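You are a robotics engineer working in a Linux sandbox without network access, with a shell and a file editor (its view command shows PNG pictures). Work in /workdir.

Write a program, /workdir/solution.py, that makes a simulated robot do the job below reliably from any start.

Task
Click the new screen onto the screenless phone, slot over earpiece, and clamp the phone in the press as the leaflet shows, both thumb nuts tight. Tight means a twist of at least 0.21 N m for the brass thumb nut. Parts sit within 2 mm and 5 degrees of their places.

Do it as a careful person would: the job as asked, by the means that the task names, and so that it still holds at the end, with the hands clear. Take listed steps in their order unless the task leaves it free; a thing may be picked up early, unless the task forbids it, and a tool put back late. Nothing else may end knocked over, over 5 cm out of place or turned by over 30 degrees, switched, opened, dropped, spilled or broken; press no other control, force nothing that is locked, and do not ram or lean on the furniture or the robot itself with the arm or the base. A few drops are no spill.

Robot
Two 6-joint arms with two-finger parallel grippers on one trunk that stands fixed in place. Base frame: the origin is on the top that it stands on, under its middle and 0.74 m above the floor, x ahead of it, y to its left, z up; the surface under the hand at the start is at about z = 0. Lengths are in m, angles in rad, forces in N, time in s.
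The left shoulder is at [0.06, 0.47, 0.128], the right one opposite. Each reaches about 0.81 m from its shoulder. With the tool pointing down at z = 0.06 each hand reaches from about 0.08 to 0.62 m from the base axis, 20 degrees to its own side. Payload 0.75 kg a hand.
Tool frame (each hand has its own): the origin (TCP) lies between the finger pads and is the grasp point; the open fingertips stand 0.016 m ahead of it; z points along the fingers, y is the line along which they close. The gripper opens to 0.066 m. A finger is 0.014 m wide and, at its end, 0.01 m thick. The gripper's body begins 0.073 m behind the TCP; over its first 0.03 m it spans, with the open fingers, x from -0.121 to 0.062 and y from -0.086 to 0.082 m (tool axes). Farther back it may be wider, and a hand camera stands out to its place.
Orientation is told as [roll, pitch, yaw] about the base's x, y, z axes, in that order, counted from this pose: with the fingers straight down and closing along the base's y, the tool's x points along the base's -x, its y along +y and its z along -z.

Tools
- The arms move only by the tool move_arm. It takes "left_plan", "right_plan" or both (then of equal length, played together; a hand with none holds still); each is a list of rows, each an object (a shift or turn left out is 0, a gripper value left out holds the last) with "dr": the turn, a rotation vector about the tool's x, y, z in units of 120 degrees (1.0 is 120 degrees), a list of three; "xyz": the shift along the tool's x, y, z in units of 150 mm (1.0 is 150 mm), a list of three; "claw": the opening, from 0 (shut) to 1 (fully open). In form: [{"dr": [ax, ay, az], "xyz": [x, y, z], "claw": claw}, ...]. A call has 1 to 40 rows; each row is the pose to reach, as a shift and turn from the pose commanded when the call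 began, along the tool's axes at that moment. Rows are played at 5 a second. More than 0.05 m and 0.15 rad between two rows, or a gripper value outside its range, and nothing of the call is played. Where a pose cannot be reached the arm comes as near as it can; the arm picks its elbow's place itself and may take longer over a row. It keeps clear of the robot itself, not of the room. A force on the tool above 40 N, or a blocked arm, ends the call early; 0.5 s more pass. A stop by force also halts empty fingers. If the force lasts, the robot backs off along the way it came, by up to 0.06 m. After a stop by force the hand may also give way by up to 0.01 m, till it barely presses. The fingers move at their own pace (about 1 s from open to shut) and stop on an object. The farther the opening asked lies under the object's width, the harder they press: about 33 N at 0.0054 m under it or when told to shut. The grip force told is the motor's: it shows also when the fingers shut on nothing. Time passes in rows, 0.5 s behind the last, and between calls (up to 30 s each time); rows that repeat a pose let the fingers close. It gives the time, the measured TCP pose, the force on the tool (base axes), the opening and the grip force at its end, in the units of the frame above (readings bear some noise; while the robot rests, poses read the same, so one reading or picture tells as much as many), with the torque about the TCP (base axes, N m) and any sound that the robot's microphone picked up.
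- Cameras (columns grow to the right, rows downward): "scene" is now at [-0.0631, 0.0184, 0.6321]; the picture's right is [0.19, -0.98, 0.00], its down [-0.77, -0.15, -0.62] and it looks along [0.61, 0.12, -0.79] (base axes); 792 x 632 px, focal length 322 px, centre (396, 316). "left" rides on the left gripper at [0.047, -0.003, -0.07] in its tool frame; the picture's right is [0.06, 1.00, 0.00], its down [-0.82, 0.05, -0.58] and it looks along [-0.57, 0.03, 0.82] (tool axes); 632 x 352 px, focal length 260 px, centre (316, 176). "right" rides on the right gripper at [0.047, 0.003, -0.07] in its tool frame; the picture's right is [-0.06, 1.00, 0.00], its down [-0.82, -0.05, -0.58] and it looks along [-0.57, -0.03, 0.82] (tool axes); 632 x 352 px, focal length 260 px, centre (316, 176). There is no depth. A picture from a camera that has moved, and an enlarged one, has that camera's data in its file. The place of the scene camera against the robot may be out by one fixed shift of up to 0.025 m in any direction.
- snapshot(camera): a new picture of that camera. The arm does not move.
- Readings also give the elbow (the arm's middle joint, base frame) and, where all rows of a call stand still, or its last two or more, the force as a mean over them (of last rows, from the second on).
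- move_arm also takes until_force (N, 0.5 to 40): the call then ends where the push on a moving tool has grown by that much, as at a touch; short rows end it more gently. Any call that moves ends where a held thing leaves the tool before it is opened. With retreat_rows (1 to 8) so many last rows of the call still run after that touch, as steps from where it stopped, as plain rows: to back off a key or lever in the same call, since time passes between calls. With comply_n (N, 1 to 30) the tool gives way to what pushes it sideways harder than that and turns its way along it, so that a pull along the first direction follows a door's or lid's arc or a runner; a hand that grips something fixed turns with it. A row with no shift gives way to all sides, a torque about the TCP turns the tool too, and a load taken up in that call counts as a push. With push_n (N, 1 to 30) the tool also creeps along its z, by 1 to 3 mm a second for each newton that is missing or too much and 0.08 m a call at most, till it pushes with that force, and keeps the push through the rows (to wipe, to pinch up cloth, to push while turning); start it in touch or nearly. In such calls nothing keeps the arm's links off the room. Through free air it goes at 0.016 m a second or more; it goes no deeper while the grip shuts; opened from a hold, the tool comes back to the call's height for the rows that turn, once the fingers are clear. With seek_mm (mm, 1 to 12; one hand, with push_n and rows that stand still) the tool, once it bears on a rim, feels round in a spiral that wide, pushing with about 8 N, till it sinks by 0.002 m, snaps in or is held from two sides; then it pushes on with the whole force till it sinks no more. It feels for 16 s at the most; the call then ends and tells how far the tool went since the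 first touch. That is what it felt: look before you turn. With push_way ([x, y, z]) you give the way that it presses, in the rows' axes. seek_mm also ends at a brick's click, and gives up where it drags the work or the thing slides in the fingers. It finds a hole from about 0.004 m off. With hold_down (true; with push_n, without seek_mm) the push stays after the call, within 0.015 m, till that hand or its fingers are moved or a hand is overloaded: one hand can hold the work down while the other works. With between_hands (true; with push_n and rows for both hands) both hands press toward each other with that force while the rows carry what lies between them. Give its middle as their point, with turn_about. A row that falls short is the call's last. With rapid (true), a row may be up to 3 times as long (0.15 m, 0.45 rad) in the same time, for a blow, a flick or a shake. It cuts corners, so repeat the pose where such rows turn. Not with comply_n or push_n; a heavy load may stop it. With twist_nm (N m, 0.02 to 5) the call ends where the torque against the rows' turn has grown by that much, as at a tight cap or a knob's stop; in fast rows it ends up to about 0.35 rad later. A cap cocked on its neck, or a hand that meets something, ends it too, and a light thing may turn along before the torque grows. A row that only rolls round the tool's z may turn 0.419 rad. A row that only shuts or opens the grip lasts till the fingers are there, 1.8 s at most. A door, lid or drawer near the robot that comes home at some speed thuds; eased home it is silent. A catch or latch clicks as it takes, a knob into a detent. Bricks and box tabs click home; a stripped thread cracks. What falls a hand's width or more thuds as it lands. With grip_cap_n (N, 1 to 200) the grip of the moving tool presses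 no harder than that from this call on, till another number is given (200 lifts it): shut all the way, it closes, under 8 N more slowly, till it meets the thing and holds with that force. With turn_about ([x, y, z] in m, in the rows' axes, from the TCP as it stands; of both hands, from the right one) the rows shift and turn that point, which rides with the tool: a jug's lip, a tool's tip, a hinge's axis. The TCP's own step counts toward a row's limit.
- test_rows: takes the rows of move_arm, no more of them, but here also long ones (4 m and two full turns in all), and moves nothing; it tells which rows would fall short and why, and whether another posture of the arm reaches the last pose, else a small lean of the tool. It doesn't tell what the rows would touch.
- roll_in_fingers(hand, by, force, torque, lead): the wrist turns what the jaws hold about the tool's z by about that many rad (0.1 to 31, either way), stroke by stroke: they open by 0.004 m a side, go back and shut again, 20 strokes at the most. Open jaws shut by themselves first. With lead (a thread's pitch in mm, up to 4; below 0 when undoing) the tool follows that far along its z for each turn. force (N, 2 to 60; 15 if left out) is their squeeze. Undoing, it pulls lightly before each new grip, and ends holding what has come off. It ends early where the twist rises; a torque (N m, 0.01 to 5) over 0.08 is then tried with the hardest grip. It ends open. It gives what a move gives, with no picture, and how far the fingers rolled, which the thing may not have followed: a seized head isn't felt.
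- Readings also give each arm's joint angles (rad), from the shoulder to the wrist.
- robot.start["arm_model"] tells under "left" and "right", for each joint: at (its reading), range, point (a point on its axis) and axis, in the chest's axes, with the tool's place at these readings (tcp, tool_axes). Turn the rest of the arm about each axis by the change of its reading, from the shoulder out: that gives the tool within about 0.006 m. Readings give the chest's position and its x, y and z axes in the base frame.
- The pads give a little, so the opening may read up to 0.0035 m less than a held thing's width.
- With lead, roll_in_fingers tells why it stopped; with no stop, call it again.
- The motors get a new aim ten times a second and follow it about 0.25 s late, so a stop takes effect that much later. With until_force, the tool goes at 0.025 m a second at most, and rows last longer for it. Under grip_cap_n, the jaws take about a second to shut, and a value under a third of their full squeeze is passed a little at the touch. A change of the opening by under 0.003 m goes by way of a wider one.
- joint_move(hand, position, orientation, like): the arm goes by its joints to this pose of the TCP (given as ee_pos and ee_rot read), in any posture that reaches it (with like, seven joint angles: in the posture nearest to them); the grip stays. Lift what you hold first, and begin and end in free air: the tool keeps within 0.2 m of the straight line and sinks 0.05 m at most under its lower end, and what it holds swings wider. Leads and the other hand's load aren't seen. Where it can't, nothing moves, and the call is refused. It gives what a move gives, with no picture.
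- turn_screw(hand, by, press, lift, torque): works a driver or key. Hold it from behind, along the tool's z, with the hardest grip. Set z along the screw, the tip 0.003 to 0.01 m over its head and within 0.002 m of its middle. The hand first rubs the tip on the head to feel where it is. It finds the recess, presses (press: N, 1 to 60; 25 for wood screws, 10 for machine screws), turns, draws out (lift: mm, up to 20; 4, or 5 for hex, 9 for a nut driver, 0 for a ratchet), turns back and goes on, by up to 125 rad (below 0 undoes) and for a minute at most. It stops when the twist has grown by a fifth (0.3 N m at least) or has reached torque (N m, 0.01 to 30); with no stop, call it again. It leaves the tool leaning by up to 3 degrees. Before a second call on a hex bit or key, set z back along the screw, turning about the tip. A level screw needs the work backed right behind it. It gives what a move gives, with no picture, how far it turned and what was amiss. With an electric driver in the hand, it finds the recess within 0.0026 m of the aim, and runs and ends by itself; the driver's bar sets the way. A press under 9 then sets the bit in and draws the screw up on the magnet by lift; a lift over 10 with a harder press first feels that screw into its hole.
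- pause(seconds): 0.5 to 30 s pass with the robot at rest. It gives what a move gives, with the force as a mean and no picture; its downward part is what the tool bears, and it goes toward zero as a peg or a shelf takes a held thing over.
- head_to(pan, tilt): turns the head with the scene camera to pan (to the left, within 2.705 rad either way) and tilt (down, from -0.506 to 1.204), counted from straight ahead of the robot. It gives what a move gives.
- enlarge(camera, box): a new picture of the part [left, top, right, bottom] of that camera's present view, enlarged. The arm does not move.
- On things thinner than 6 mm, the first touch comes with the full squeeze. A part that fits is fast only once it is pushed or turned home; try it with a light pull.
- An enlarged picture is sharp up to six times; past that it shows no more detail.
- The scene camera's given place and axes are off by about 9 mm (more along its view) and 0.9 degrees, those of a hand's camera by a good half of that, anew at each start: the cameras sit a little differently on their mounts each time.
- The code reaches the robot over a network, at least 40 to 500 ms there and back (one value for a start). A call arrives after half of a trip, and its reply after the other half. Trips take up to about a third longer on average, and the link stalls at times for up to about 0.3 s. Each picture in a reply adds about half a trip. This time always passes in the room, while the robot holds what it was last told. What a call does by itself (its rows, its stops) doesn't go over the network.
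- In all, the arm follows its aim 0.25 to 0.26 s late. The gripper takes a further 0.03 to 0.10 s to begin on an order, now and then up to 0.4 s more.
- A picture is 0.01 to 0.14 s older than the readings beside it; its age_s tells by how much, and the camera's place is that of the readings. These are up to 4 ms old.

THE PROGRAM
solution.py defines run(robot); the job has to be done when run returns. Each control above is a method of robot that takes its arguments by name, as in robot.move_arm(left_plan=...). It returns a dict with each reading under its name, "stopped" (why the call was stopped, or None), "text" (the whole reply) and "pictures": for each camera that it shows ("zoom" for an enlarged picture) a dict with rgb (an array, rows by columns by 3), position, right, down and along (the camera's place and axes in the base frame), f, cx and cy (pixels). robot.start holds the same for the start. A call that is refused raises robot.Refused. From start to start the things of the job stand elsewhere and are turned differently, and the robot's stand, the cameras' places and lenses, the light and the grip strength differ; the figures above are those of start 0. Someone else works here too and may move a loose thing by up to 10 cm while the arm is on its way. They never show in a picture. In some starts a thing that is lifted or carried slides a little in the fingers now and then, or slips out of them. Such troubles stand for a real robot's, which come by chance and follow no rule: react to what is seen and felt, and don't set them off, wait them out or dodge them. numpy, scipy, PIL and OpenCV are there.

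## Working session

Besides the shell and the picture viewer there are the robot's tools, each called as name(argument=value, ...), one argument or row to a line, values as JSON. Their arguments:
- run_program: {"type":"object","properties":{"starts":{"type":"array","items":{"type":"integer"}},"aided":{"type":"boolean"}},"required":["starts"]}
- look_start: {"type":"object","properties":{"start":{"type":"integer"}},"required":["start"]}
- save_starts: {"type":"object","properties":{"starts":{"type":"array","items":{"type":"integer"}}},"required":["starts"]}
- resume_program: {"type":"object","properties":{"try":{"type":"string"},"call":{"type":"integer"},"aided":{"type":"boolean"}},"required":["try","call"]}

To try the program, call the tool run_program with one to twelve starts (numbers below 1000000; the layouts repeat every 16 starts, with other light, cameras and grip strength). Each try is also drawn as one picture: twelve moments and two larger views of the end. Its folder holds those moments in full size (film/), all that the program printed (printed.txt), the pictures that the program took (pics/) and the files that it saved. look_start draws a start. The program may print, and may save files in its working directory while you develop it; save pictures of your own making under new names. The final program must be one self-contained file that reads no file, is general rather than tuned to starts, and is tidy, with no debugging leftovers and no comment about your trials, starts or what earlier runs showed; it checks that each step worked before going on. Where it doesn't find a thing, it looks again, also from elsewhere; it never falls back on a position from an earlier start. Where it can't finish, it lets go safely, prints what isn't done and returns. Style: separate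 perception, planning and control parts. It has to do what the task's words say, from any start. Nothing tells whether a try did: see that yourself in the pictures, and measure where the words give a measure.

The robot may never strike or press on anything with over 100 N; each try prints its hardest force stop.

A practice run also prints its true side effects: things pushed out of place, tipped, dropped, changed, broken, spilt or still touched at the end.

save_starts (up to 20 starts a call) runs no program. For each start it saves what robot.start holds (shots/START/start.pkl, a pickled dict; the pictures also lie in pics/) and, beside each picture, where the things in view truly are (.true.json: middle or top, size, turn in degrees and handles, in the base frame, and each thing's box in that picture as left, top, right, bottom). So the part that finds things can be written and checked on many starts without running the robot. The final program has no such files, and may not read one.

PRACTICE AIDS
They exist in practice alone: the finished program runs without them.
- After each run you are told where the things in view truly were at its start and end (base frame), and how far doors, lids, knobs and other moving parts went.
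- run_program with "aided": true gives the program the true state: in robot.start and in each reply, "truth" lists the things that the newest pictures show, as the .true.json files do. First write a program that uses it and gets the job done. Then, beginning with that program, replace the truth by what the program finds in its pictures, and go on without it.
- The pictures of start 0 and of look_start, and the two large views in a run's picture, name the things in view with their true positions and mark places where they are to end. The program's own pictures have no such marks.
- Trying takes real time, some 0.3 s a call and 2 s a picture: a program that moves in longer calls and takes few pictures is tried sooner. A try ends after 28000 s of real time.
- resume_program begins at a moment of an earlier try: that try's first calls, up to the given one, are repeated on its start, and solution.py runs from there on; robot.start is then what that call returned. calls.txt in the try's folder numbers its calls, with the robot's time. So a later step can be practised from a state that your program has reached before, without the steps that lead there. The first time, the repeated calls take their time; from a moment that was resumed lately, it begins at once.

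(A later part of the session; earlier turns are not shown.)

```bash
cd /workdir && cat src/d_bench.py src/e_control.py
```

```text
class Trouble(Exception):
    """Something did not go as planned."""


def camera_pose(picture):
    u, _, v = np.linalg.svd(np.c_[picture['right'], picture['down'], picture['along']])
    T = pose(picture['position'])
    T[:3, :3] = u @ v
    return T


class Bench:
    """Keeps track of where the things are, with the scene camera and the hands' cameras."""

    PRESS_AREA = (0.15, 0.48, -0.3, 0.3)
    WHOLE_AREA = (-0.05, 0.62, -0.62, 0.62)

    def __init__(self, robot, arms):
        self.robot, self.arms = robot, arms
        self.scene = Body('scene camera', local=camera_pose(robot.start['pictures']['scene']))
        self.overview = View(robot.start['pictures']['scene'], self.scene)
        self.press = Body('press', press_shape())
        self.mould = Body('mould', mould_shape())
        self.phone = Body('phone', phone_shape())
        self.screen = Body('screen', screen_shape())
        self.pad = Body('pad', slab_shape(96.9, 28.0, 8, 'dark'))
        self.plate = Body('plate', slab_shape(99.85, 27.05, 10, 'red'))
        self.nuts = [Body('nut', nut_shape()) for _ in range(2)]
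        self.loose = [self.mould, self.plate, self.pad, self.screen, self.phone] + self.nuts
        self.known = []
        self.stack = [self.press]

    def blockers(self):
        return self.known + [body for arm in self.arms for body in arm.bulk]

    # ----- pictures -----

    def new_overview(self):
        self.overview = View(self.robot.snapshot(camera='scene')['pictures']['scene'], self.scene)

    def zoom(self, T, shape, margin=25 * MM):
        """An enlarged scene picture round a shape at a pose."""
        pixels = self.overview.project(apply(T, np.vstack(shape.corners)))[0]
        size = self.overview.size
        border = margin * self.overview.f / norm(T[:3, 3] - self.scene.world[:3, 3])
        box = size * np.clip(((np.ptp(pixels, axis=0) + 2 * border) / size).max(), 1 / 6, 1)
        corner = np.clip((pixels.min(axis=0) + pixels.max(axis=0) - box) / 2, 0, size - box)
        reply = self.robot.enlarge(camera='scene', box=[int(v) for v in np.r_[corner, corner + box]])
        return View(reply['pictures']['zoom'], self.scene)

    # ----- finding things from afar -----

    def survey(self):
        """Find the press and the loose parts. Their known heights correct the scene camera."""
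        self.new_overview()
        views = {self.press: self.find_press()}
        for part in self.loose:
            views[part] = self.find(part)
        self.level_scene({body: view for body, view in views.items() if view is not None})

    def find_press(self):
        found = []
        for _, T in candidates(self.overview, self.press.shape, 0, self.PRESS_AREA, 4):
            self.press.local, given = T, self.scene.local.copy()
            view = self.zoom(T, self.press.shape, 35 * MM)
            fit = Fit([(view, self.press)], {self.press: spread(12, 18, 0.8, 4)}, []).search((6, 3, 1.5)).refine()
            found.append((fit.agreement(), self.press.local, view))
            if fit.agreement() > 0.7:
                break
        agreement, self.press.local, view = max(found, key=lambda item: item[0], default=(0, None, None))
        if agreement < 0.5:
            raise Trouble('the press is not to be seen')
        self.known.append(self.press)
        self.move_all(raised(np.eye(4), -self.press.world[2, 3]))
        return view

    def move_all(self, change):
        for body in [self.scene] + self.known:
            if body.parent is None:
                body.local = change @ body.local

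    def level_scene(self, views):
        """Tilt and lift the whole scene so that the things that lie flat come to their heights."""
        rows, misses = [], []
        for body in views:
            x, y, z = body.world[:3, 3]
            height = 0 if body is self.press or body in self.nuts else RIB_TOP
            if body is not self.mould and tilt_of(body.world) < 3 * DEG and abs(z - height) < 10 * MM:
                weight = 0.3 if body in self.nuts else 1.0
                rows.append(weight * np.array([1, y, -x]))
                misses.append(weight * (height - z))
        rows, misses = np.vstack([rows, [[0, 0.07, 0], [0, 0, 0.07]]]), np.r_[misses, 0, 0]
        lift, roll, pitch = np.linalg.lstsq(rows, misses, rcond=None)[0]
        self.move_all(pose((0, 0, lift), (roll, pitch, 0)))
        self.press.local = flat(*self.press.world[:2, 3], 0, yaw_of(self.press.world))
        Fit([(views[self.press], self.press)], {self.press: spread(2, 1.5, 0.1, 0.5)}, self.blockers()).refine()

    def places(self, part, view, on_press):
        """Where a part may lie by its colours: on the bench, or else on the press."""
        yield from candidates(view, part.shape, 2 * MM if part in self.nuts else RIB_TOP - 4 * MM, self.WHOLE_AREA, 4)
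        if on_press:
            x, y = self.press.world[:2, 3]
            for height in (28 * MM, 48 * MM):
                yield from candidates(view, part.shape, height, (x - 0.07, x + 0.07, y - 0.13, y + 0.13), 2)

    def find(self, part, close=None, on_press=False):
        """Look for a loose part in the overview or in a hand's view. Gives the view that shows it, or None."""
        self.forget(part)
        found = []
        for _, T in self.places(part, close or self.overview, on_press):
            if self.taken(T, part):
                continue
            view = close or self.zoom(T, part.shape)
            for tilt in (2, 9):
                part.local = T
                sigma = spread(8, 8, tilt, 5) if part.shape.symmetry else spread(5, 5, tilt / 2, 0.01)
                fit = Fit([(view, part)], {part: sigma}, self.blockers()).search((6, 3, 1.5)).refine()
                found.append((fit.agreement(), part.local, view))
                if fit.agreement() > 0.8:
                    break
            if fit.agreement() > 0.8:
                break
        agreement, T, view = max(found, key=lambda item: item[0], default=(0, None, None))
        if agreement < 0.55:
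            return None
        part.local = T
        self.known.append(part)
        return view

    def taken(self, T, part):
        """Whether this place belongs to a part that could be mistaken for the given one."""
        rivals = self.nuts + [self.phone] if part in self.nuts else []
        for other in rivals:
            if other in self.known:
                x, y, _ = np.abs(apply(inv(other.world), T[:3, 3]))
                if x < other.shape.length / 2 and y < other.shape.width / 2:
                    return True
        return False

    def forget(self, part):
        part.attach(None)
        self.known = [body for body in self.known if body is not part]
        self.stack = [body for body in self.stack if body is not part]

    def is_bare(self, T, shape):
        """Whether the overview shows nothing but the table where a shape would lie."""
        x, y = shape.length / 2 + 10 * MM, shape.width / 2 + 20 * MM
        grid = [(a, b, 0) for a in np.linspace(-x, x, 21) for b in np.linspace(-y, y, 11)]
        pixels = self.overview.project(apply(T, grid))[0]
        if not self.overview.inside(pixels).all():
            return False
        u, v = pixels.round().astype(int).T
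        return np.mean(sum(self.overview.colour(name)[v, u] for name in ('grey', 'dark', 'green', 'red', 'brass'))) < 0.02

    # ----- measuring from nearby -----

    def sight_part(self, arm, part, wide):
        """Measure the hand against a part that lies before it. Tells whether the part is there."""
        view = arm.picture()
        for search in sorted({wide, True}):
            free = {arm.hand: spread(10, 8, 3, 3) if search else spread(2, 2, 0.7, 0.7)}
            fit = Fit([(view, part)], free, self.blockers())
            if search:
                fit.search((8, 4, 2))
            off = fit.refine().offset()
            if fit.agreement() > 0.6 and norm(off[:3]) < 20 * MM and norm(off[3:]) < 9 * DEG:
                arm.learn()
                return True
            fit.undo()
        return False

    @staticmethod
    def shows(view, body):
        return bool(view.inside(view.project(body.world[:3, 3])[0]))

    def align_with_arm(self, arm):
        """Remove the scene camera's sideways error, from a hand's look at the press."""
        view, read = arm.picture(), arm.hand.world
        pairs = [(view, body) for body in self.known if self.shows(view, body)]
        best = (0, None)
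        for shift in [(0, 0)] + [(x, y) for x in (-0.018, 0.018) for y in (-0.018, 0.018)]:
            arm.hand.local = shifted(read, (*shift, 0))
            fit = Fit(pairs, {arm.hand: spread(14, 8, 3, 3)}, self.blockers()).search((10, 5, 2.5)).refine()
            best = max(best, (fit.agreement(self.press), arm.hand.local), key=lambda item: item[0])
            if best[0] > 0.7:
                break
        if best[0] < 0.5:
            arm.hand.local = read
            return False
        change = pose((*(read - best[1])[:2, 3], 0))
        self.move_all(change)
        arm.hand.local = change @ best[1]
        arm.learn()
        return True

    def sight_nut(self, arm, nut):
        """Measure the hand against the press, and how high a nut stands on its stud."""
        close, far = arm.picture(), self.zoom(self.press.world, self.press.shape, 10 * MM)
        below = [body for body in self.stack if body is not nut]
        Fit([(close, body) for body in below], {arm.hand: spread(5, 5, 2, 2)}, self.blockers()).search((5, 2.5, 1.2)).refine()
        Fit([(close, nut), (far, nut)], {nut: spread(0.1, 3, 0.1, 0.01)}, self.blockers()).search((2.5, 1.2))
        free = {arm.hand: spread(2, 2, 0.7, 0.7), self.scene: spread(0.1, 0.1, 0.02, 0.02), nut: spread(0.1, 1, 0.1, 0.01)}
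        fit = Fit([(view, body) for view in (close, far) for body in below + [nut]], free, self.blockers())
        fit.refine((2.0, 1.2, 0.8, 0.5, 0.5))
        if fit.agreement(nut, close) < 0.6 or (fit.overall(close, below) or 0) < 0.45:
            arm.read(arm.reply)
            return False
        arm.learn()
        return True

    def sight_stack(self, arm, part, wide):
        """Measure the hand, and a part that is held or lies there, against the press and what is on it."""
        close, far = arm.picture(), self.zoom(self.press.world, self.press.shape, 10 * MM)
        below = [body for body in self.stack if body is not part]
        for search in sorted({wide, True}):
            before = [(body, body.local) for body in [arm.hand, part, self.scene] + below]
            if search:
                own = spread(4, 3, 5, 3) if part.shape.symmetry else spread(3, 3, 5, 0.01)
                if part.rides_on(arm.hand):
                    Fit([(close, part)], {part: own}, self.blockers()).search((5, 2.5, 1.2)).refine()
                pairs = [(close, body) for body in below] + ([(far, part)] if part.rides_on(arm.hand) else [])
                Fit(pairs, {arm.hand: spread(7, 6, 2, 2)}, self.blockers()).search((6, 3, 1.5)).refine()
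                if not part.rides_on(arm.hand):
                    Fit([(close, part), (far, part)], {part: own}, self.blockers()).search((5, 2.5, 1.2))
            free = {arm.hand: spread(2, 2, 0.7, 0.7) if search else spread(0.5, 0.3, 0.2, 0.2),
                    self.scene: spread(0.1, 0.1, 0.02, 0.02),
                    part: spread(1, 1, 1, 0.7 if part.shape.symmetry else 0.01)}
            free.update({body: spread(0.3, 0.05, 0.03, 0.2 if body.shape.symmetry else 0.01) for body in below[1:]})
            fit = Fit([(view, body) for view in (close, far) for body in below + [part]], free, self.blockers())
            fit.refine((2.0, 1.2, 0.8, 0.5, 0.5))
            ties = [share for share in (fit.overall(close, below), fit.overall(far, [part])) if share is not None]
            if fit.agreement(part, close) > 0.55 and ties and min(ties) > 0.45:
                arm.learn()
                return True
            for body, local in before:
                body.local = local
        return False


# =============================================================================
# Control
# =============================================================================

DOWN = np.diag([-1.0, 1.0, -1.0, 1.0])
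JOINTS = [0, 1, 3, 4, 5, 6]
WAIST, SHOULDER, ROLL = 0, 1, 5
TRAVEL_HEIGHT = 0.115


class Chain:
    """The kinematics of one arm."""

    def __init__(self, start, side):
        model, chest = start['arm_model'][side], np.array(start['chest position'])
        self.at = np.array(model['at'])[JOINTS]
        self.limits = np.array(model['range'])[JOINTS]
        self.points = np.array(model['point'])[JOINTS] + chest
        self.axes = np.array(model['axis'])[JOINTS]
        self.axes /= np.linalg.norm(self.axes, axis=1, keepdims=True)
        self.home = pose(model['tcp'] + chest, Rotation.from_matrix(np.array(model['tool_axes']).T).as_rotvec())
        self.shoulder = self.points[SHOULDER]
        self.clockwise = -np.sign(self.axes[ROLL, 2])
        self.wrist = apply(inv(self.home), self.points[4])

    def forward(self, q):
        """The tool's pose and its Jacobian, in the tool's axes."""
        T, points, axes = np.eye(4), [], []
        for point, axis, angle in zip(self.points, self.axes, q - self.at):
            points.append(apply(T, point))
            axes.append(T[:3, :3] @ axis)
            turn = pose(turn=axis * angle)
            turn[:3, 3] = point - turn[:3, :3] @ point
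            T = T @ turn
        T, axes = T @ self.home, np.array(axes)
        return T, np.vstack([(np.cross(axes, T[:3, 3] - points) @ T[:3, :3]).T, (axes @ T[:3, :3]).T])

    def pose(self, q):
        return self.forward(q)[0]

    def inverse(self, T, q=None):
        q = self.guess(T) if q is None else q.copy()
        for _ in range(30):
            now, J = self.forward(q)
            miss = between(now, T)
            if norm(miss) < 1e-6:
                break
            step = np.linalg.solve(J.T @ J + 1e-5 * np.eye(6), J.T @ miss)
            q += step * min(1, 0.4 / np.abs(step).max())
        return q

    def guess(self, T):
        """The start posture, with the waist and the roll turned toward a pose."""
        (x0, y0), (x1, y1) = (self.points[4] - self.shoulder)[:2], (apply(T, self.wrist) - self.shoulder)[:2]
        swing = wrap(np.arctan2(y1, x1) - np.arctan2(y0, x0))
        q = self.at.copy()
        q[WAIST] += swing * np.sign(self.axes[WAIST, 2])
        q[ROLL] = wrap(q[ROLL] - self.clockwise * (yaw_of(T) - yaw_of(self.home) - swing))
        return q

    def stretch(self, T):
        """The distance from the shoulder to the wrist with the tool at a pose."""
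        return norm(apply(T, self.wrist) - self.shoulder)

    def radius(self, q):
        return norm((self.pose(q)[:3, 3] - self.shoulder)[:2])


class HandError:
    """Learns how the true hand differs from its reading: by joint offsets, a shift, and a local rest."""

    OFFSETS = np.array([0.012, 0.012, 0.012, 0.025, 0.025, 0.04])
    LOCAL, OLD, NEW = spread(2, 2, 0.7, 0.7), spread(1.5, 1.5, 0.6, 0.6), spread(0.02, 0.02, 0.01, 0.01)

    def __init__(self, chain):
        self.chain = chain
        self.places, self.errors, self.weights = [], [], None

    def describe(self, q):
        T, J = self.chain.forward(q)
        return q, np.c_[J * self.OFFSETS, np.vstack([T[:3, :3].T * 5 * MM, np.zeros((3, 3))])]

    def covariance(self, a, b):
        return a[1] @ b[1].T + np.exp(-(norm(a[0] - b[0]) / 0.5) ** 2) * np.diag(self.LOCAL ** 2)

    def learn(self, q, error):
        older = [k for k, place in enumerate(self.places) if norm(place[0] - q) > 0.06][-25:]
        self.places = [self.places[k] for k in older] + [self.describe(q)]
        self.errors = [self.errors[k] for k in older] + [error]
        K = np.block([[self.covariance(a, b) for b in self.places] for a in self.places])
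        noise = np.concatenate([self.OLD] * len(older) + [self.NEW])
        self.weights = np.linalg.solve(K + np.diag(noise ** 2), np.concatenate(self.errors))

    def at(self, q):
        if not self.places:
            return np.zeros(6)
        here = self.describe(q)
        return np.hstack([self.covariance(here, place) for place in self.places]) @ self.weights


class Arm:
    """Moves one soft arm so that its true hand comes to the pose asked for.

    The joints sag, stick and then jump. Each aim therefore leads its joint by
    the friction, and fine moves are repeated until the readings are right.
    """

    JUMP = 0.002

    def __init__(self, robot, side, sounds):
        self.robot, self.side, self.sounds = robot, side, sounds
        self.chain = Chain(robot.start, side)
        self.error = HandError(self.chain)
        self.hand = Body('hand', gripper_shape())
        self.blades = [Body('blade', blade_shape(k), parent=self.hand) for k in (-1, 1)]
        self.bulk = [self.hand] + self.blades
        self.q = np.array(robot.start[side + '_joint angles'])[JOINTS]
        self.reply = None
        self.read(robot.start)
        self.aim, self.bias, self.load = self.q.copy(), np.zeros(6), 0.0
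        self.camera = Body('camera', parent=self.hand)
        self.camera.put(camera_pose(robot.start['pictures'][side]))
        self.mount = self.camera.local
        self.finger_views = []
        self.calibrate_camera(View(robot.start['pictures'][side], self.camera))
        self.parked = False

    # ----- readings -----

    def read(self, reply):
        if reply is not self.reply:
            self.sounds += re.findall('[a-z]+', reply.get('heard') or '')
        self.reply = reply
        turn = Rotation.from_euler('xyz', reply[self.side + '_ee_rot']).as_rotvec()
        self.q = self.chain.inverse(pose(reply[self.side + '_ee_pos'], turn) @ DOWN,
                                    np.array(reply[self.side + '_joint angles'])[JOINTS])
        self.gap = reply[self.side + '_finger_gap']
        self.hand.local = self.true_pose(self.q)
        for k, blade in zip((-1, 1), self.blades):
            blade.local = pose((0, k * self.gap / 2, 0))

    def true_pose(self, q):
        return moved(self.chain.pose(q), self.error.at(q))

    def joints_for(self, T, near=None):
        q = self.chain.inverse(T, near)
        for _ in range(3):
            q = self.chain.inverse(T @ inv(moved(np.eye(4), self.error.at(q))), q)
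        return q

    def learn(self):
        """Take the hand's present, measured pose as true."""
        self.error.learn(self.q, between(self.chain.pose(self.q), self.hand.world))

    def picture(self):
        return View(self.robot.snapshot(camera=self.side)['pictures'][self.side], self.camera)

    def calibrate_camera(self, view):
        """Find how the camera sits on the hand, from the fingers that it sees."""
        fingers = [Body('finger', finger_shape(k), blade.local, self.hand) for k, blade in zip((-1, 1), self.blades)]
        self.finger_views += [(view, finger) for finger in fingers]
        self.camera.local = self.mount
        Fit(self.finger_views, {self.camera: spread(4.5, 5, 0.35, 0.35)}, []).search((4, 2, 1)).refine()

    # ----- moves -----

    def sag(self, q):
        T = self.chain.pose(q)
        outward = (T[:3, 3] - self.chain.shoulder)[:2]
        lean = T[:2, 2] @ outward / norm(outward)
        shoulder = (42 + 6.5 * self.load) * norm(outward) - 2.5
        return np.array([0, shoulder, 8.5 + 0.8 * self.load, 0, 8 * lean, 0]) * 1e-3 + self.bias

    def friction(self, q):
        return np.array([2.3, 3.5 + 23 * self.chain.radius(q), 7.5, 3.5, 4, 4]) * 1e-3

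    def play(self, aims, claw=None, **options):
        """Send joint aims as rows. A stop is a trouble unless the options ask for one."""
        self.parked = False
        for k in range(0, len(aims), 40):
            origin, rows = self.chain.pose(self.aim), []
            for aim in aims[k:k + 40]:
                step = between(origin, self.chain.pose(aim))
                rows.append({'xyz': (step[:3] / 0.15).tolist(), 'dr': (step[3:] / (120 * DEG)).tolist()})
            if claw is not None:
                rows[0]['claw'] = claw
            self.read(self.robot.move_arm(**{self.side + '_plan': rows}, **options))
            self.aim = aim
            if 'out of reach' in self.reply['text']:
                self.aim = self.q - self.sag(self.q)
                raise Trouble('the %s arm does not reach' % self.side)
            if self.reply['stopped']:
                self.aim = self.q.copy()
                if not options:
                    raise Trouble('the %s arm was %s' % (self.side, self.reply['stopped']))
                return

    def spaced(self, aims, stride):
        """The aims with others between them, so that no row is too long."""
        out, last = [], self.aim
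        for aim in aims:
            step = between(self.chain.pose(last), self.chain.pose(aim))
            count = int(max(norm(step[:3]) / stride, norm(step[3:]) / 0.12, np.abs(aim - last).max() / 0.12)) + 1
            out += [last + (aim - last) * (k + 1) / count for k in range(count)]
            last = aim
        return out

    def follow(self, way, stride, claw=None, rest=True, **options):
        """Go along joint readings. At the end the aim lets the joints rest, unless they are to push on."""
        aims, anchor, sense = [], self.q, np.zeros(6)
        for q in way:
            moves = np.abs(q - anchor) > 0.0012
            sense, anchor = np.where(moves, np.sign(q - anchor), sense), np.where(moves, q, anchor)
            aims.append(q - self.sag(q) + sense * self.friction(q))
        last = way[-1] - self.sag(way[-1]) if rest else aims[-1]
        self.play(self.spaced(aims, stride) + [aims[-1], last], claw, **options)

    def line(self, start, target, stride):
        """Joint readings along the straight way from a posture to a pose."""
        origin, way = self.true_pose(start), [start]
        step = between(origin, target)
        count = int(max(norm(step[:3]) / stride, norm(step[3:]) / 0.1)) + 1
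        for k in range(count):
            way.append(self.joints_for(moved(origin, step * (k + 1) / count), way[-1]))
        return way[1:]

    def go(self, *targets, stride=14 * MM, **options):
        """Go straight to each pose in turn."""
        way = [self.q]
        for target in targets:
            way += self.line(way[-1], target, stride)
        self.follow(way[1:], 30 * MM, **options)

    def travel(self, target, claw=None):
        """Up, across above everything and clear of the mast, and down to a pose."""
        here = self.hand.world
        rise = self.line(self.q, raised(here, max(TRAVEL_HEIGHT - here[2, 3], 0)), 10 * MM)
        top = self.joints_for(raised(target, max(TRAVEL_HEIGHT - target[2, 3], 0)))
        way = list(rise)
        for goal in (self.clear_of_mast(rise[-1]), self.clear_of_mast(top), top):
            start = way[-1]
            count = int(np.abs(goal - start).max() / 0.02)
            way += [self.kept_high(start + (goal - start) * (k + 1) / count) for k in range(count)]
        way += [top] + self.line(top, target, 20 * MM)
        self.follow(self.thinned(way), 40 * MM, claw)

    def thinned(self, way):
        """The way with as few rows as a calm pace allows."""
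        out = [way[0]]
        for q, after in zip(way[1:], way[2:]):
            step = between(self.chain.pose(out[-1]), self.chain.pose(after))
            if norm(step[:3]) > 32 * MM or norm(step[3:]) > 0.115:
                out.append(q)
        return out + [way[-1]]

    def clear_of_mast(self, q):
        q = q.copy()
        while norm(self.chain.pose(q)[:2, 3]) < 0.21:
            q[WAIST] -= 0.02
        return q

    def kept_high(self, q):
        lack = max(TRAVEL_HEIGHT - self.true_pose(q)[2, 3], 0)
        return q - np.eye(6)[SHOULDER] * lack / self.chain.radius(q)

    def park(self):
        """Go out of the way, to where the arm hides nothing."""
        if self.parked:
            return
        place = pose((0.3, self.chain.shoulder[1], 0.22)) @ DOWN
        if self.hand.world[2, 3] < 0.2:
            self.travel(place)
        self.read(self.robot.joint_move(hand=self.side, position=place[:3, 3].tolist(), orientation=[0, 0, 0]))
        self.aim, self.parked = self.chain.inverse(place, self.q), True

    def nudge(self, miss):
        """Lessen miss(q), a vector in m, with the joints that promise most for their jumps."""
        now = miss(self.q)
        J = np.array([miss(self.q + 1e-3 * unit) - now for unit in np.eye(6)]).T / 1e-3
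        options = []
        for chosen in list(product((False, True), repeat=6))[1:]:
            step, part = np.zeros(6), J[:, chosen]
            step[list(chosen)] = -np.linalg.solve(part.T @ part + 4e-4 * np.eye(sum(chosen)), part.T @ now)
            if np.all(np.abs(step[list(chosen)]) > 0.0013):
                options.append((norm(now + J @ step) ** 2 + norm(part * self.JUMP) ** 2, step))
        if options:
            step = min(options, key=lambda option: option[0])[1]
            goal = self.q + step
            self.follow([goal], 30 * MM)
            self.bias += 0.2 * (step != 0) * np.clip(self.q - goal, -0.005, 0.005)

    def settle(self, miss, good, tries):
        """Nudge until good(miss) holds."""
        for _ in range(tries):
            if good(miss(self.q)):
                return True
            self.nudge(miss)
        return good(miss(self.q))

    def by_shoulder(self, q, height):
        """The posture that lies higher by the shoulder's turn alone."""
        return q - np.eye(6)[SHOULDER] * height / self.chain.radius(q)

    def sink(self, depth, **options):
        """Go down by the shoulder alone, while the other joints stick where they are."""
        self.follow([self.by_shoulder(self.q, -depth * k) for k in (0.3, 0.65, 1)], 30 * MM, **options)

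    @property
    def wound(self):
        """How far the wrist is rolled from its middle, clockwise from above."""
        return self.chain.clockwise * self.q[ROLL]

    def roll_to(self, angle, pace=0.4, **options):
        """Turn the hand about its own axis."""
        turn = np.eye(6)[ROLL] * (self.chain.clockwise * angle - self.aim[ROLL])
        count = int(norm(turn) / pace) + 1
        self.play([self.aim + turn * (k + 1) / count for k in range(count)], **options)

    def grip(self, gap):
        """Open to a gap, or shut with 0."""
        self.play([self.aim], claw=min(gap / FULL_GAP, 1.0))
```

```bash
cd /workdir && cat src/f_plan.py src/g_job.py
```

```text
# =============================================================================
# Planning
# =============================================================================

Move = namedtuple('Move', 'cost arm source grasp goal')

# Of each part: how high the fingertips stand over its underside when they hold it,
# how high its underside lies in the press, and its weight (N).
Handling = namedtuple('Handling', 'bite seat weight')
HANDLING = {'mould': Handling(2.5 * MM, 14 * MM, 1.0), 'phone': Handling(1.5 * MM, 22 * MM, 0.8),
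            'screen': Handling(-1.3 * MM, 28.5 * MM, 0.2), 'pad': Handling(2.5 * MM, 29.5 * MM, 1.1),
            'plate': Handling(3 * MM, 37.5 * MM, 3.0), 'nut': Handling(6 * MM, 55.3 * MM, 0.7)}
PLATE_TOP = 47.5 * MM
LONGEST_STRETCH = 0.59


def opening_for(part):
    return min(part.shape.width + 14 * MM, FULL_GAP)


def grasp_pose(part, yaw, lean, along, bite=None):
    """The tool's pose in a part's axes. A nut is held on the wrist's own axis."""
    bite = HANDLING[part.name].bite if bite is None else bite
    turn = flat(0, 0, 0, yaw) @ DOWN @ pose(turn=(0, lean, 0))
    middle = apply(turn, FINGER_TIP * (part.shape.symmetry > 0, 1, 1))
    lowest = apply(turn, FINGER_TIP + np.array([[-4.8 * MM, 0, 0], [4.8 * MM, 0, 0]]))[:, 2].min()
    return shifted(turn, (along - middle[0], -middle[1], bite - lowest))


def alike(part, T):
    """All poses in which a part lies just as it does at T."""
    return [T @ flat(0, 0, 0, yaw) for yaw in np.arange(0, 2 * np.pi - 0.01, part.shape.symmetry or 15 * DEG)]


def cloud(shape, spacing=7 * MM):
    """Points all over a shape's solids."""
    points = []
    for corners in shape.corners:
        for k, a in enumerate(corners):
            points += [np.linspace(a, b, int(norm(a - b) / spacing) + 2) for b in corners[:k]]
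    return np.unique((np.vstack(points) / (3 * MM)).round(), axis=0) * 3 * MM


def distance_to(body, points):
    local = apply(inv(body.world), points)
    return min((local @ planes[:, :3].T + planes[:, 3]).max(axis=1).min() for planes in body.shape.solids)


class Planner:
    """Chooses the arm and the grasp that take a part from where it is to where it belongs."""

    LEANS = np.array([0, 5, -5, 10, -10, 15, -15, 20, -20, 25, -25, 30, -30]) * DEG

    def __init__(self, bench, arms):
        self.bench, self.arms = bench, arms
        robot = Shape()
        robot.drum(0, 0, 0, 800, 30)
        robot.drum(0, 0, 0, 25, 60)
        for arm in arms:
            robot.drum(*arm.chain.shoulder[:2] / MM, 0, 160, 75)
        self.robot = Body('robot', robot)
        self.body_points = cloud(gripper_shape())
        self.blade_points = [cloud(blade_shape(k), 4 * MM) for k in (-1, 1)]

    def reach_cost(self, arm, T):
        stretch = arm.chain.stretch(raised(T, max(TRAVEL_HEIGHT - T[2, 3], 0)))
        roll = abs(arm.chain.guess(T)[ROLL])
        if stretch > LONGEST_STRETCH or roll > 2.8:
            return np.inf
        near_leaflet = apply(T, self.body_points[::20])[:, 0].max() - 0.5
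        return 80 * max(stretch - 0.56, 0) + 0.3 * roll + 30 * max(near_leaflet, 0)

    @staticmethod
    def joints_allow(arm, T):
        for target in (T, raised(T, max(TRAVEL_HEIGHT - T[2, 3], 0))):
            q = arm.chain.inverse(target)
            inside = np.all((q > arm.chain.limits[:, 0] + 0.08) & (q < arm.chain.limits[:, 1] - 0.08))
            if not inside or norm(between(arm.chain.pose(q), target)) > 1e-4:
                return False
        return True

    def crowding(self, part, points):
        """The cost of points that come near the other things."""
        middle = points.mean(axis=0)[:2]
        others = [body for body in self.bench.known if body is not part and norm(body.world[:2, 3] - middle) < 0.35]
        return max(5 - min(distance_to(body, points) for body in others + [self.robot]) / MM, 0) ** 2 / 5

    def open_gripper(self, part):
        gap = opening_for(part)
        return np.vstack([self.body_points] + [p + (0, k * gap / 2, 0) for k, p in zip((-1, 1), self.blade_points)])

    def moves(self, part, goals, arms):
        """The possible moves, the cheapest first, as far as reach can tell."""
        found = []
        alongs = {'phone': [0, 15, -15, 30, -30], 'screen': [0, 15, -15, 30, -30], 'nut': [0]}.get(part.name, [0, 12, -12])
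        bite = max(HANDLING[part.name].bite, 0.0) if part.world[2, 3] < RIB_TOP / 2 else None
        sources = alike(part, part.world)
        yaws = (0, np.pi) if part.shape.symmetry > np.pi else (0,)
        for arm, yaw, lean, along in product(arms, yaws, self.LEANS, alongs):
            grasp = grasp_pose(part, yaw, lean, along * MM, bite)
            starts = sorted((self.reach_cost(arm, T @ grasp), k) for k, T in enumerate(sources))[:8]
            if starts[0][0] < np.inf:
                ends = sorted((self.reach_cost(arm, T @ grasp), k) for k, T in enumerate(goals))[:2]
                awkward = 0.08 * abs(lean) / DEG + 0.06 * abs(along)
                found += [Move(awkward + a + b, arm, sources[k], grasp, goals[j]) for a, k in starts for b, j in ends]
        return sorted((move for move in found if move.cost < np.inf), key=lambda move: move.cost)

    def best(self, part, goals, arms=None, avoid=()):
        """The best move that the joints allow and that leaves room round the gripper, or None."""
        best = None
        for move in self.moves(part, goals, arms or self.arms)[:120]:
            if best is not None and move.cost >= best.cost:
                break
            start, end = move.source @ move.grasp, move.goal @ move.grasp
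            if self.joints_allow(move.arm, start) and self.joints_allow(move.arm, end):
                cost = move.cost + self.crowding(part, apply(start, self.open_gripper(part)))
                cost += self.crowding(part, apply(end, self.body_points))
                cost += 1.5 * sum(norm(between(start, tried) * (1, 1, 1, 0.05, 0.05, 0.05)) < 6 * MM for tried in avoid)
                if best is None or cost < best.cost:
                    best = move._replace(cost=cost)
        return best

    def relay(self, part, goals):
        """A move to a bare spot of the table that lies nearer to both arms, or None."""
        spots = [flat(x, y, 0, yaw) for x in np.arange(0.12, 0.25, 0.02) for y in np.arange(-0.2, 0.21, 0.04)
                 for yaw in ((np.pi / 2, np.pi / 3, 2 * np.pi / 3) if part.shape.symmetry else (0,))]
        spots.sort(key=lambda T: norm(T[:2, 3] - (0.16, 0.3 * goals[0][1, 3])))
        for spot in [T for T in spots if self.bench.is_bare(T, part.shape)][:4]:
            move = self.best(part, alike(part, spot))
            if move is not None:
                return move
        return None

    def touch(self, part, along=0.0):
        """The arm and the tool's pose with which shut fingers press on a part's top."""
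        options = []
        for arm, yaw, lean in product(self.arms, np.arange(0, 360, 30) * DEG, self.LEANS):
            T = part.world @ pose((along, 0, 0)) @ grasp_pose(part, yaw, lean, 0, part.shape.top)
            options.append((self.reach_cost(arm, T) + 0.08 * abs(lean) / DEG + 0.3 * abs(np.sin(yaw)), arm, T))
        options = sorted(options, key=lambda option: option[0])[:12]
        options = [(cost + self.crowding(part, apply(T, self.body_points)), arm, T) for cost, arm, T in options]
        return min(options, key=lambda option: option[0])[1:]

    def turner(self, nut):
        """The arm that reaches a nut best with an upright hand, and that hand's pose in mid-stroke."""
        T = flat(*nut.world[:3, 3], 0) @ grasp_pose(nut, 0, 0, 0)
        arm = min(self.arms, key=lambda arm: arm.chain.stretch(T))
        return arm, T @ pose(turn=(0, 0, -arm.chain.clockwise * arm.chain.guess(T)[ROLL]))


def level_over(body, height):
    """A level pose over a body, at a height above the table."""
    return flat(*body.world[:2, 3], height, yaw_of(body.world))


def demand(condition, complaint):
    if not condition:
        raise Trouble(complaint)


class Handler:
    """Picks parts up and puts them down, with one arm at a time."""

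    ATTEMPTS = 7

    def __init__(self, arms, bench, planner):
        self.arms, self.bench, self.planner = arms, bench, planner

    def make_room_for(self, arm):
        for other in self.arms:
            if other is not arm:
                other.park()

    @staticmethod
    def lookouts(arm):
        """Poses from which a hand's camera sees the arm's side of the bench."""
        side = np.sign(arm.chain.shoulder[1])
        for x, y, yaw in [(0.3, 0.22, -60), (0.3, 0.3, 0), (0.26, 0.42, 40), (0.24, 0.28, -120), (0.2, 0.22, -170)]:
            yield flat(x, side * y, 0.2, side * yaw * DEG) @ DOWN

    def locate(self, part):
        """Find a part anew: with the arms out of the way, and failing that from elsewhere."""
        bench = self.bench
        self.make_room_for(None)
        bench.new_overview()
        if bench.find(part, on_press=True):
            return
        for arm in self.arms:
            self.make_room_for(arm)
            for place in self.lookouts(arm):
                arm.travel(place, claw=1.0)
                bench.new_overview()
                if bench.find(part) or bench.find(part, arm.picture(), on_press=True):
                    return
        raise Trouble('the %s is not to be seen' % part.name)

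    # ----- picking up -----

    def pick(self, part, move):
        arm, bench = move.arm, self.bench
        part.local = move.source
        self.make_room_for(arm)
        over = part.shape.top - HANDLING[part.name].bite + 7 * MM
        along = 0.3 if part.shape.symmetry else 1.0

        def target(height):
            return part.world @ raised(move.grasp, height)

        def bring_to(height, sideways, upward):
            def miss(q):
                T = inv(part.world) @ arm.true_pose(q)
                shift = apply(T, FINGER_TIP) - apply(raised(move.grasp, height), FINGER_TIP)
                return np.r_[shift * (along, 1, sideways / upward), 0.04 * between(move.grasp, T)[3:]]
            arm.settle(miss, lambda m: np.abs(m).max() < sideways, 5)

        arm.travel(raised(target(0), 60 * MM), claw=opening_for(part) / FULL_GAP)
        demand(bench.sight_part(arm, part, wide=True), 'the %s is not where it was' % part.name)
        arm.go(target(over))
        demand(bench.sight_part(arm, part, wide=False), 'the %s is not where it was' % part.name)
        bring_to(over, 1.3 * MM, 4 * MM)
        arm.go(target(0), stride=5 * MM)
        bring_to(0, 1.3 * MM, 1 * MM)
        arm.grip(0)
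        demand(self.holds(arm, part), 'the fingers missed the %s' % part.name)
        part.attach(arm.hand)
        arm.load = HANDLING[part.name].weight

    @staticmethod
    def holds(arm, part):
        return -5 * MM < arm.gap - part.shape.width < 2 * MM

    # ----- putting down -----

    def look_at_held(self, arm, part, wide=False):
        demand(self.holds(arm, part), 'the %s slipped' % part.name)
        demand(self.bench.sight_stack(arm, part, wide), 'the %s is not to be seen in the hand' % part.name)

    def line_up(self, arm, part, entry, height, tolerance=0.6 * MM):
        """Hold the part a little above its entry, so that sinking by the shoulder brings it there."""
        ends = np.array([[-0.42, 0, 0], [0.42, 0, 0]]) * part.shape.length * (part.shape.symmetry > 0)

        def miss(q):
            held = arm.true_pose(q) @ part.local
            above = held[2, 3] - entry()[2, 3]
            off = apply(arm.true_pose(arm.by_shoulder(q, -above)) @ part.local, ends) - apply(entry(), ends)
            return np.r_[off[:, :2].ravel(), 0.3 * (above - height), 0.03 * held[:2, 2]]

        def within(limit):
            return lambda m: max(norm(m[:2]), norm(m[2:4]), *np.abs(m[4:])) < limit

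        for _ in range(4):
            arm.settle(miss, within(tolerance), 7)
            self.look_at_held(arm, part)
            if within(1.25 * tolerance)(miss(arm.q)):
                return
        demand(within(2 * tolerance)(miss(arm.q)), 'the %s does not line up' % part.name)

    def enter(self, arm, part, seat, entry_height):
        """Bring a held part to the press and start it into its place. The first look is from beside."""
        def entry():
            return raised(seat(), entry_height)

        clear = max(STUD_TOP + 8 * MM - entry()[2, 3], 0)
        arm.travel(shifted(entry(), (45 * MM, 0, clear + 7 * MM)) @ inv(part.local))
        self.look_at_held(arm, part, wide=True)
        arm.go(raised(entry(), clear) @ inv(part.local), raised(entry(), 4 * MM) @ inv(part.local))
        for _ in range(3):
            self.line_up(arm, part, entry, 3.5 * MM)
            arm.sink(min(part.world[2, 3] - seat()[2, 3] + 0.5 * MM, 11 * MM))
            if entry_height < 3 * MM:
                return
            self.look_at_held(arm, part)
            ends = apply(part.world, [[-0.42 * part.shape.length, 0, 0], [0.42 * part.shape.length, 0, 0]])
            if ends[:, 2].max() < entry()[2, 3] - 2 * MM:
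                return
            arm.go(raised(entry(), 4 * MM) @ inv(part.local))
            self.look_at_held(arm, part)
        raise Trouble('the %s does not go in' % part.name)

    def slide_down(self, arm, part, seat):
        """Lower a part along the studs. Where it binds, set it straight and go on."""
        def miss(q):
            off = between(seat(), arm.true_pose(q) @ part.local)
            return np.r_[off[:2], 0.05 * off[3:]]

        for attempt in range(4):
            if part.world[2, 3] < seat()[2, 3] + 2.5 * MM:
                return
            if attempt:
                arm.follow([arm.q], 30 * MM)
                self.look_at_held(arm, part)
                arm.settle(miss, lambda m: np.abs(m).max() < 0.6 * MM, 3)
            arm.go(raised(seat(), -0.5 * MM) @ inv(part.local), stride=6 * MM)

    @staticmethod
    def let_go(arm, part):
        part.attach(None)
        arm.grip(arm.gap + 7 * MM)
        arm.load = 0.0
        arm.go(raised(arm.hand.world, 35 * MM))

    def set_down(self, arm, part, place):
        """Lay a held part on the bench."""
        arm.travel(raised(place, 15 * MM) @ inv(part.local))
        arm.go(raised(place, -3 * MM) @ inv(part.local), stride=4 * MM)
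        self.let_go(arm, part)

    def back_out(self, part, move):
        """After a trouble: put the part back if it is still held, and leave the hand empty."""
        arm = move.arm
        try:
            if part.rides_on(arm.hand) and arm.gap > 10 * MM:
                self.set_down(arm, part, move.source)
        except Trouble as trouble:
            print('While putting the %s back: %s' % (part.name, trouble))
        arm.load = 0.0
        arm.grip(opening_for(part))
        self.bench.forget(part)

    # ----- whole moves -----

    @staticmethod
    def sits(part, seat):
        off = min((between(T, part.world) for T in alike(part, seat)), key=lambda off: abs(off[5]))
        level = norm(off[3:5]) < (2 if part.shape.symmetry else 8) * DEG
        return level and norm(off[:2]) < 1.6 * MM and abs(off[2]) < 2 * MM and (abs(off[5]) < 3 * DEG or not part.shape.symmetry)

    def install(self, part, seat, entry_height):
        """Bring a part to its seat. After a trouble, begin again from wherever it has got to."""
        bench, tried = self.bench, []
        for _ in range(self.ATTEMPTS):
            if part not in bench.known:
                self.locate(part)
            move = self.planner.best(part, alike(part, seat()), avoid=tried)
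            direct = move is not None
            move = move or self.planner.relay(part, [seat()])
            demand(move is not None, 'the %s is out of reach' % part.name)
            tried.append(move.source @ move.grasp)
            try:
                self.pick(part, move)
                if not direct:
                    self.set_down(move.arm, part, move.goal)
                    bench.forget(part)
                elif self.place(move.arm, part, seat, inv(seat()) @ move.goal, entry_height):
                    bench.stack.append(part)
                    return
            except Trouble as trouble:
                print('Trying again: %s.' % trouble)
                self.back_out(part, move)
        raise Trouble('the %s does not come to its place' % part.name)

    def place(self, arm, part, seat, turn, entry_height):
        """Put a held part in the press. Tells whether it sits."""
        self.enter(arm, part, lambda: seat() @ turn, entry_height)
        if entry_height > 10 * MM:
            self.slide_down(arm, part, lambda: seat() @ turn)
        self.let_go(arm, part)
        part.local = raised(part.local, max(seat()[2, 3] - part.world[2, 3], -3 * MM))
        demand(self.bench.sight_stack(arm, part, wide=False), 'the %s is not to be seen in the press' % part.name)
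        return self.sits(part, seat())


class Job:
    """The steps of the leaflet."""

    def __init__(self, robot):
        self.robot, self.sounds = robot, []
        self.arms = [Arm(robot, side, self.sounds) for side in ('left', 'right')]
        self.bench = Bench(robot, self.arms)
        self.planner = Planner(self.bench, self.arms)
        self.handler = Handler(self.arms, self.bench, self.planner)

    def get_ready(self):
        bench = self.bench
        for arm in self.arms:
            arm.park()
        bench.survey()
        arm = self.arms[0]
        x, y = bench.press.world[:2, 3]
        arm.travel(flat(x, y + 0.13, 0.16, -np.pi / 2) @ DOWN)
        if not bench.align_with_arm(arm):
            raise Trouble('the hand camera does not find the press')

    def hang_on_studs(self, part):
        height = HANDLING[part.name].seat
        self.handler.install(part, lambda: level_over(self.bench.press, height), STUD_TOP - height)

    def fit_mould(self):
        self.hang_on_studs(self.bench.mould)

    def fit_phone(self):
        mould = self.bench.mould
        turn = flat(0, 0, 0, 0 if np.sin(yaw_of(mould.world)) < 0 else np.pi)
        self.handler.install(self.bench.phone, lambda: level_over(mould, HANDLING['phone'].seat) @ turn, 4 * MM)

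    def lay_screen(self):
        self.handler.install(self.bench.screen, lambda: level_over(self.bench.phone, HANDLING['screen'].seat + 1 * MM), 0.5 * MM)

    @property
    def clicked(self):
        return [sound for sound in self.sounds if sound in ('snap', 'pop')][-1:] == ['snap']

    def click_screen(self):
        screen = self.bench.screen
        arm, T = self.planner.touch(screen)
        self.handler.make_room_for(arm)
        arm.travel(raised(T, 12 * MM), claw=0.0) if norm(between(arm.hand.world, T)[3:]) > 0.1 else arm.go(raised(T, 12 * MM), claw=0.0)
        arm.grip(0)
        self.bench.sight_stack(arm, screen, wide=True)
        arm.go(raised(T, 3 * MM))
        arm.sink(9 * MM, rest=False)
        arm.go(raised(T, 30 * MM))
        demand(self.clicked, 'no click')

    def fit_pad(self):
        self.hang_on_studs(self.bench.pad)

    def fit_plate(self):
        self.hang_on_studs(self.bench.plate)

    # ----- the nuts -----

    def on_stud(self, k, height):
        return level_over(self.bench.press, height) @ pose((k * STUD_X, 0, 0))

    def pair_nuts(self):
        """Each nut with the stud that it is brought to most easily."""
        for nut in self.bench.nuts:
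            if nut not in self.bench.known:
                self.handler.locate(nut)

        def cost(nut, k):
            move = self.planner.best(nut, alike(nut, self.on_stud(k, HANDLING['nut'].seat)))
            return 20 if move is None else move.cost

        return min((list(zip(self.bench.nuts, sides)) for sides in ((1, -1), (-1, 1))),
                   key=lambda pairs: sum(cost(*pair) for pair in pairs))

    def measure_nut(self, arm, nut):
        k = np.sign(apply(inv(self.bench.press.world), nut.world[:3, 3])[0])
        nut.local = self.on_stud(k, nut.world[2, 3])
        demand(self.bench.sight_nut(arm, nut), 'a nut is not on its stud')

    def centre_on(self, arm, nut):
        """Set the wrist's own axis on the nut's."""
        def miss(q):
            T = arm.true_pose(q)
            return np.r_[(apply(T, (0, 0, 13 * MM)) - apply(nut.world, (0, 0, 8.8 * MM))) * (1, 1, 0.4), 0.04 * T[:2, 2]]

        arm.settle(miss, lambda m: np.abs(m).max() < 0.6 * MM, 6)

    def go_to_nut(self, nut):
        arm, T = self.planner.turner(nut)
        self.handler.make_room_for(arm)
        arm.travel(raised(T, 20 * MM), claw=40 * MM / FULL_GAP)
        self.measure_nut(arm, nut)
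        arm.go(self.planner.turner(nut)[1], stride=6 * MM)
        self.centre_on(arm, nut)
        return arm

    def stroke(self, arm, nut, angle):
        """Turn a nut by one stroke of the wrist, and end with open fingers."""
        arm.roll_to(-angle / 2)
        arm.grip(0)
        arm.roll_to(angle / 2, twist_nm=0.15)
        turned = arm.wound + angle / 2
        arm.grip(37 * MM)
        nut.local = raised(nut.local, -turned * THREAD_LEAD)

    def run_down(self, nut, gap):
        arm = self.go_to_nut(nut)
        for _ in range(12):
            rest = (nut.world[2, 3] - PLATE_TOP - gap) / THREAD_LEAD
            if rest < 0.5:
                return arm
            rest = min(rest - 3 if rest > 6 else rest, 14)
            count = int(np.ceil(rest / 4.7))
            for _ in range(count):
                self.stroke(arm, nut, rest / count)
            arm.roll_to(0)
            self.measure_nut(arm, nut)
            self.centre_on(arm, nut)
        raise Trouble('a nut does not run down')

    def fit_nuts(self):
        for nut, k in self.pair_nuts():
            self.handler.install(nut, lambda: self.on_stud(k, HANDLING['nut'].seat), STUD_TOP - HANDLING['nut'].seat)
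            self.run_down(nut, 0.3 * MM)

    def steps(self):
        return [('look at the bench', self.get_ready), ('put the mould on the studs', self.fit_mould),
                ('lay the phone in the mould', self.fit_phone), ('lay the screen on the phone', self.lay_screen),
                ('click the screen on', self.click_screen), ('lay the pad on', self.fit_pad),
                ('lay the plate on', self.fit_plate), ('put the nuts on', self.fit_nuts)]


def run(robot):
    job = Job(robot)
    for name, step in job.steps():
        step()
```

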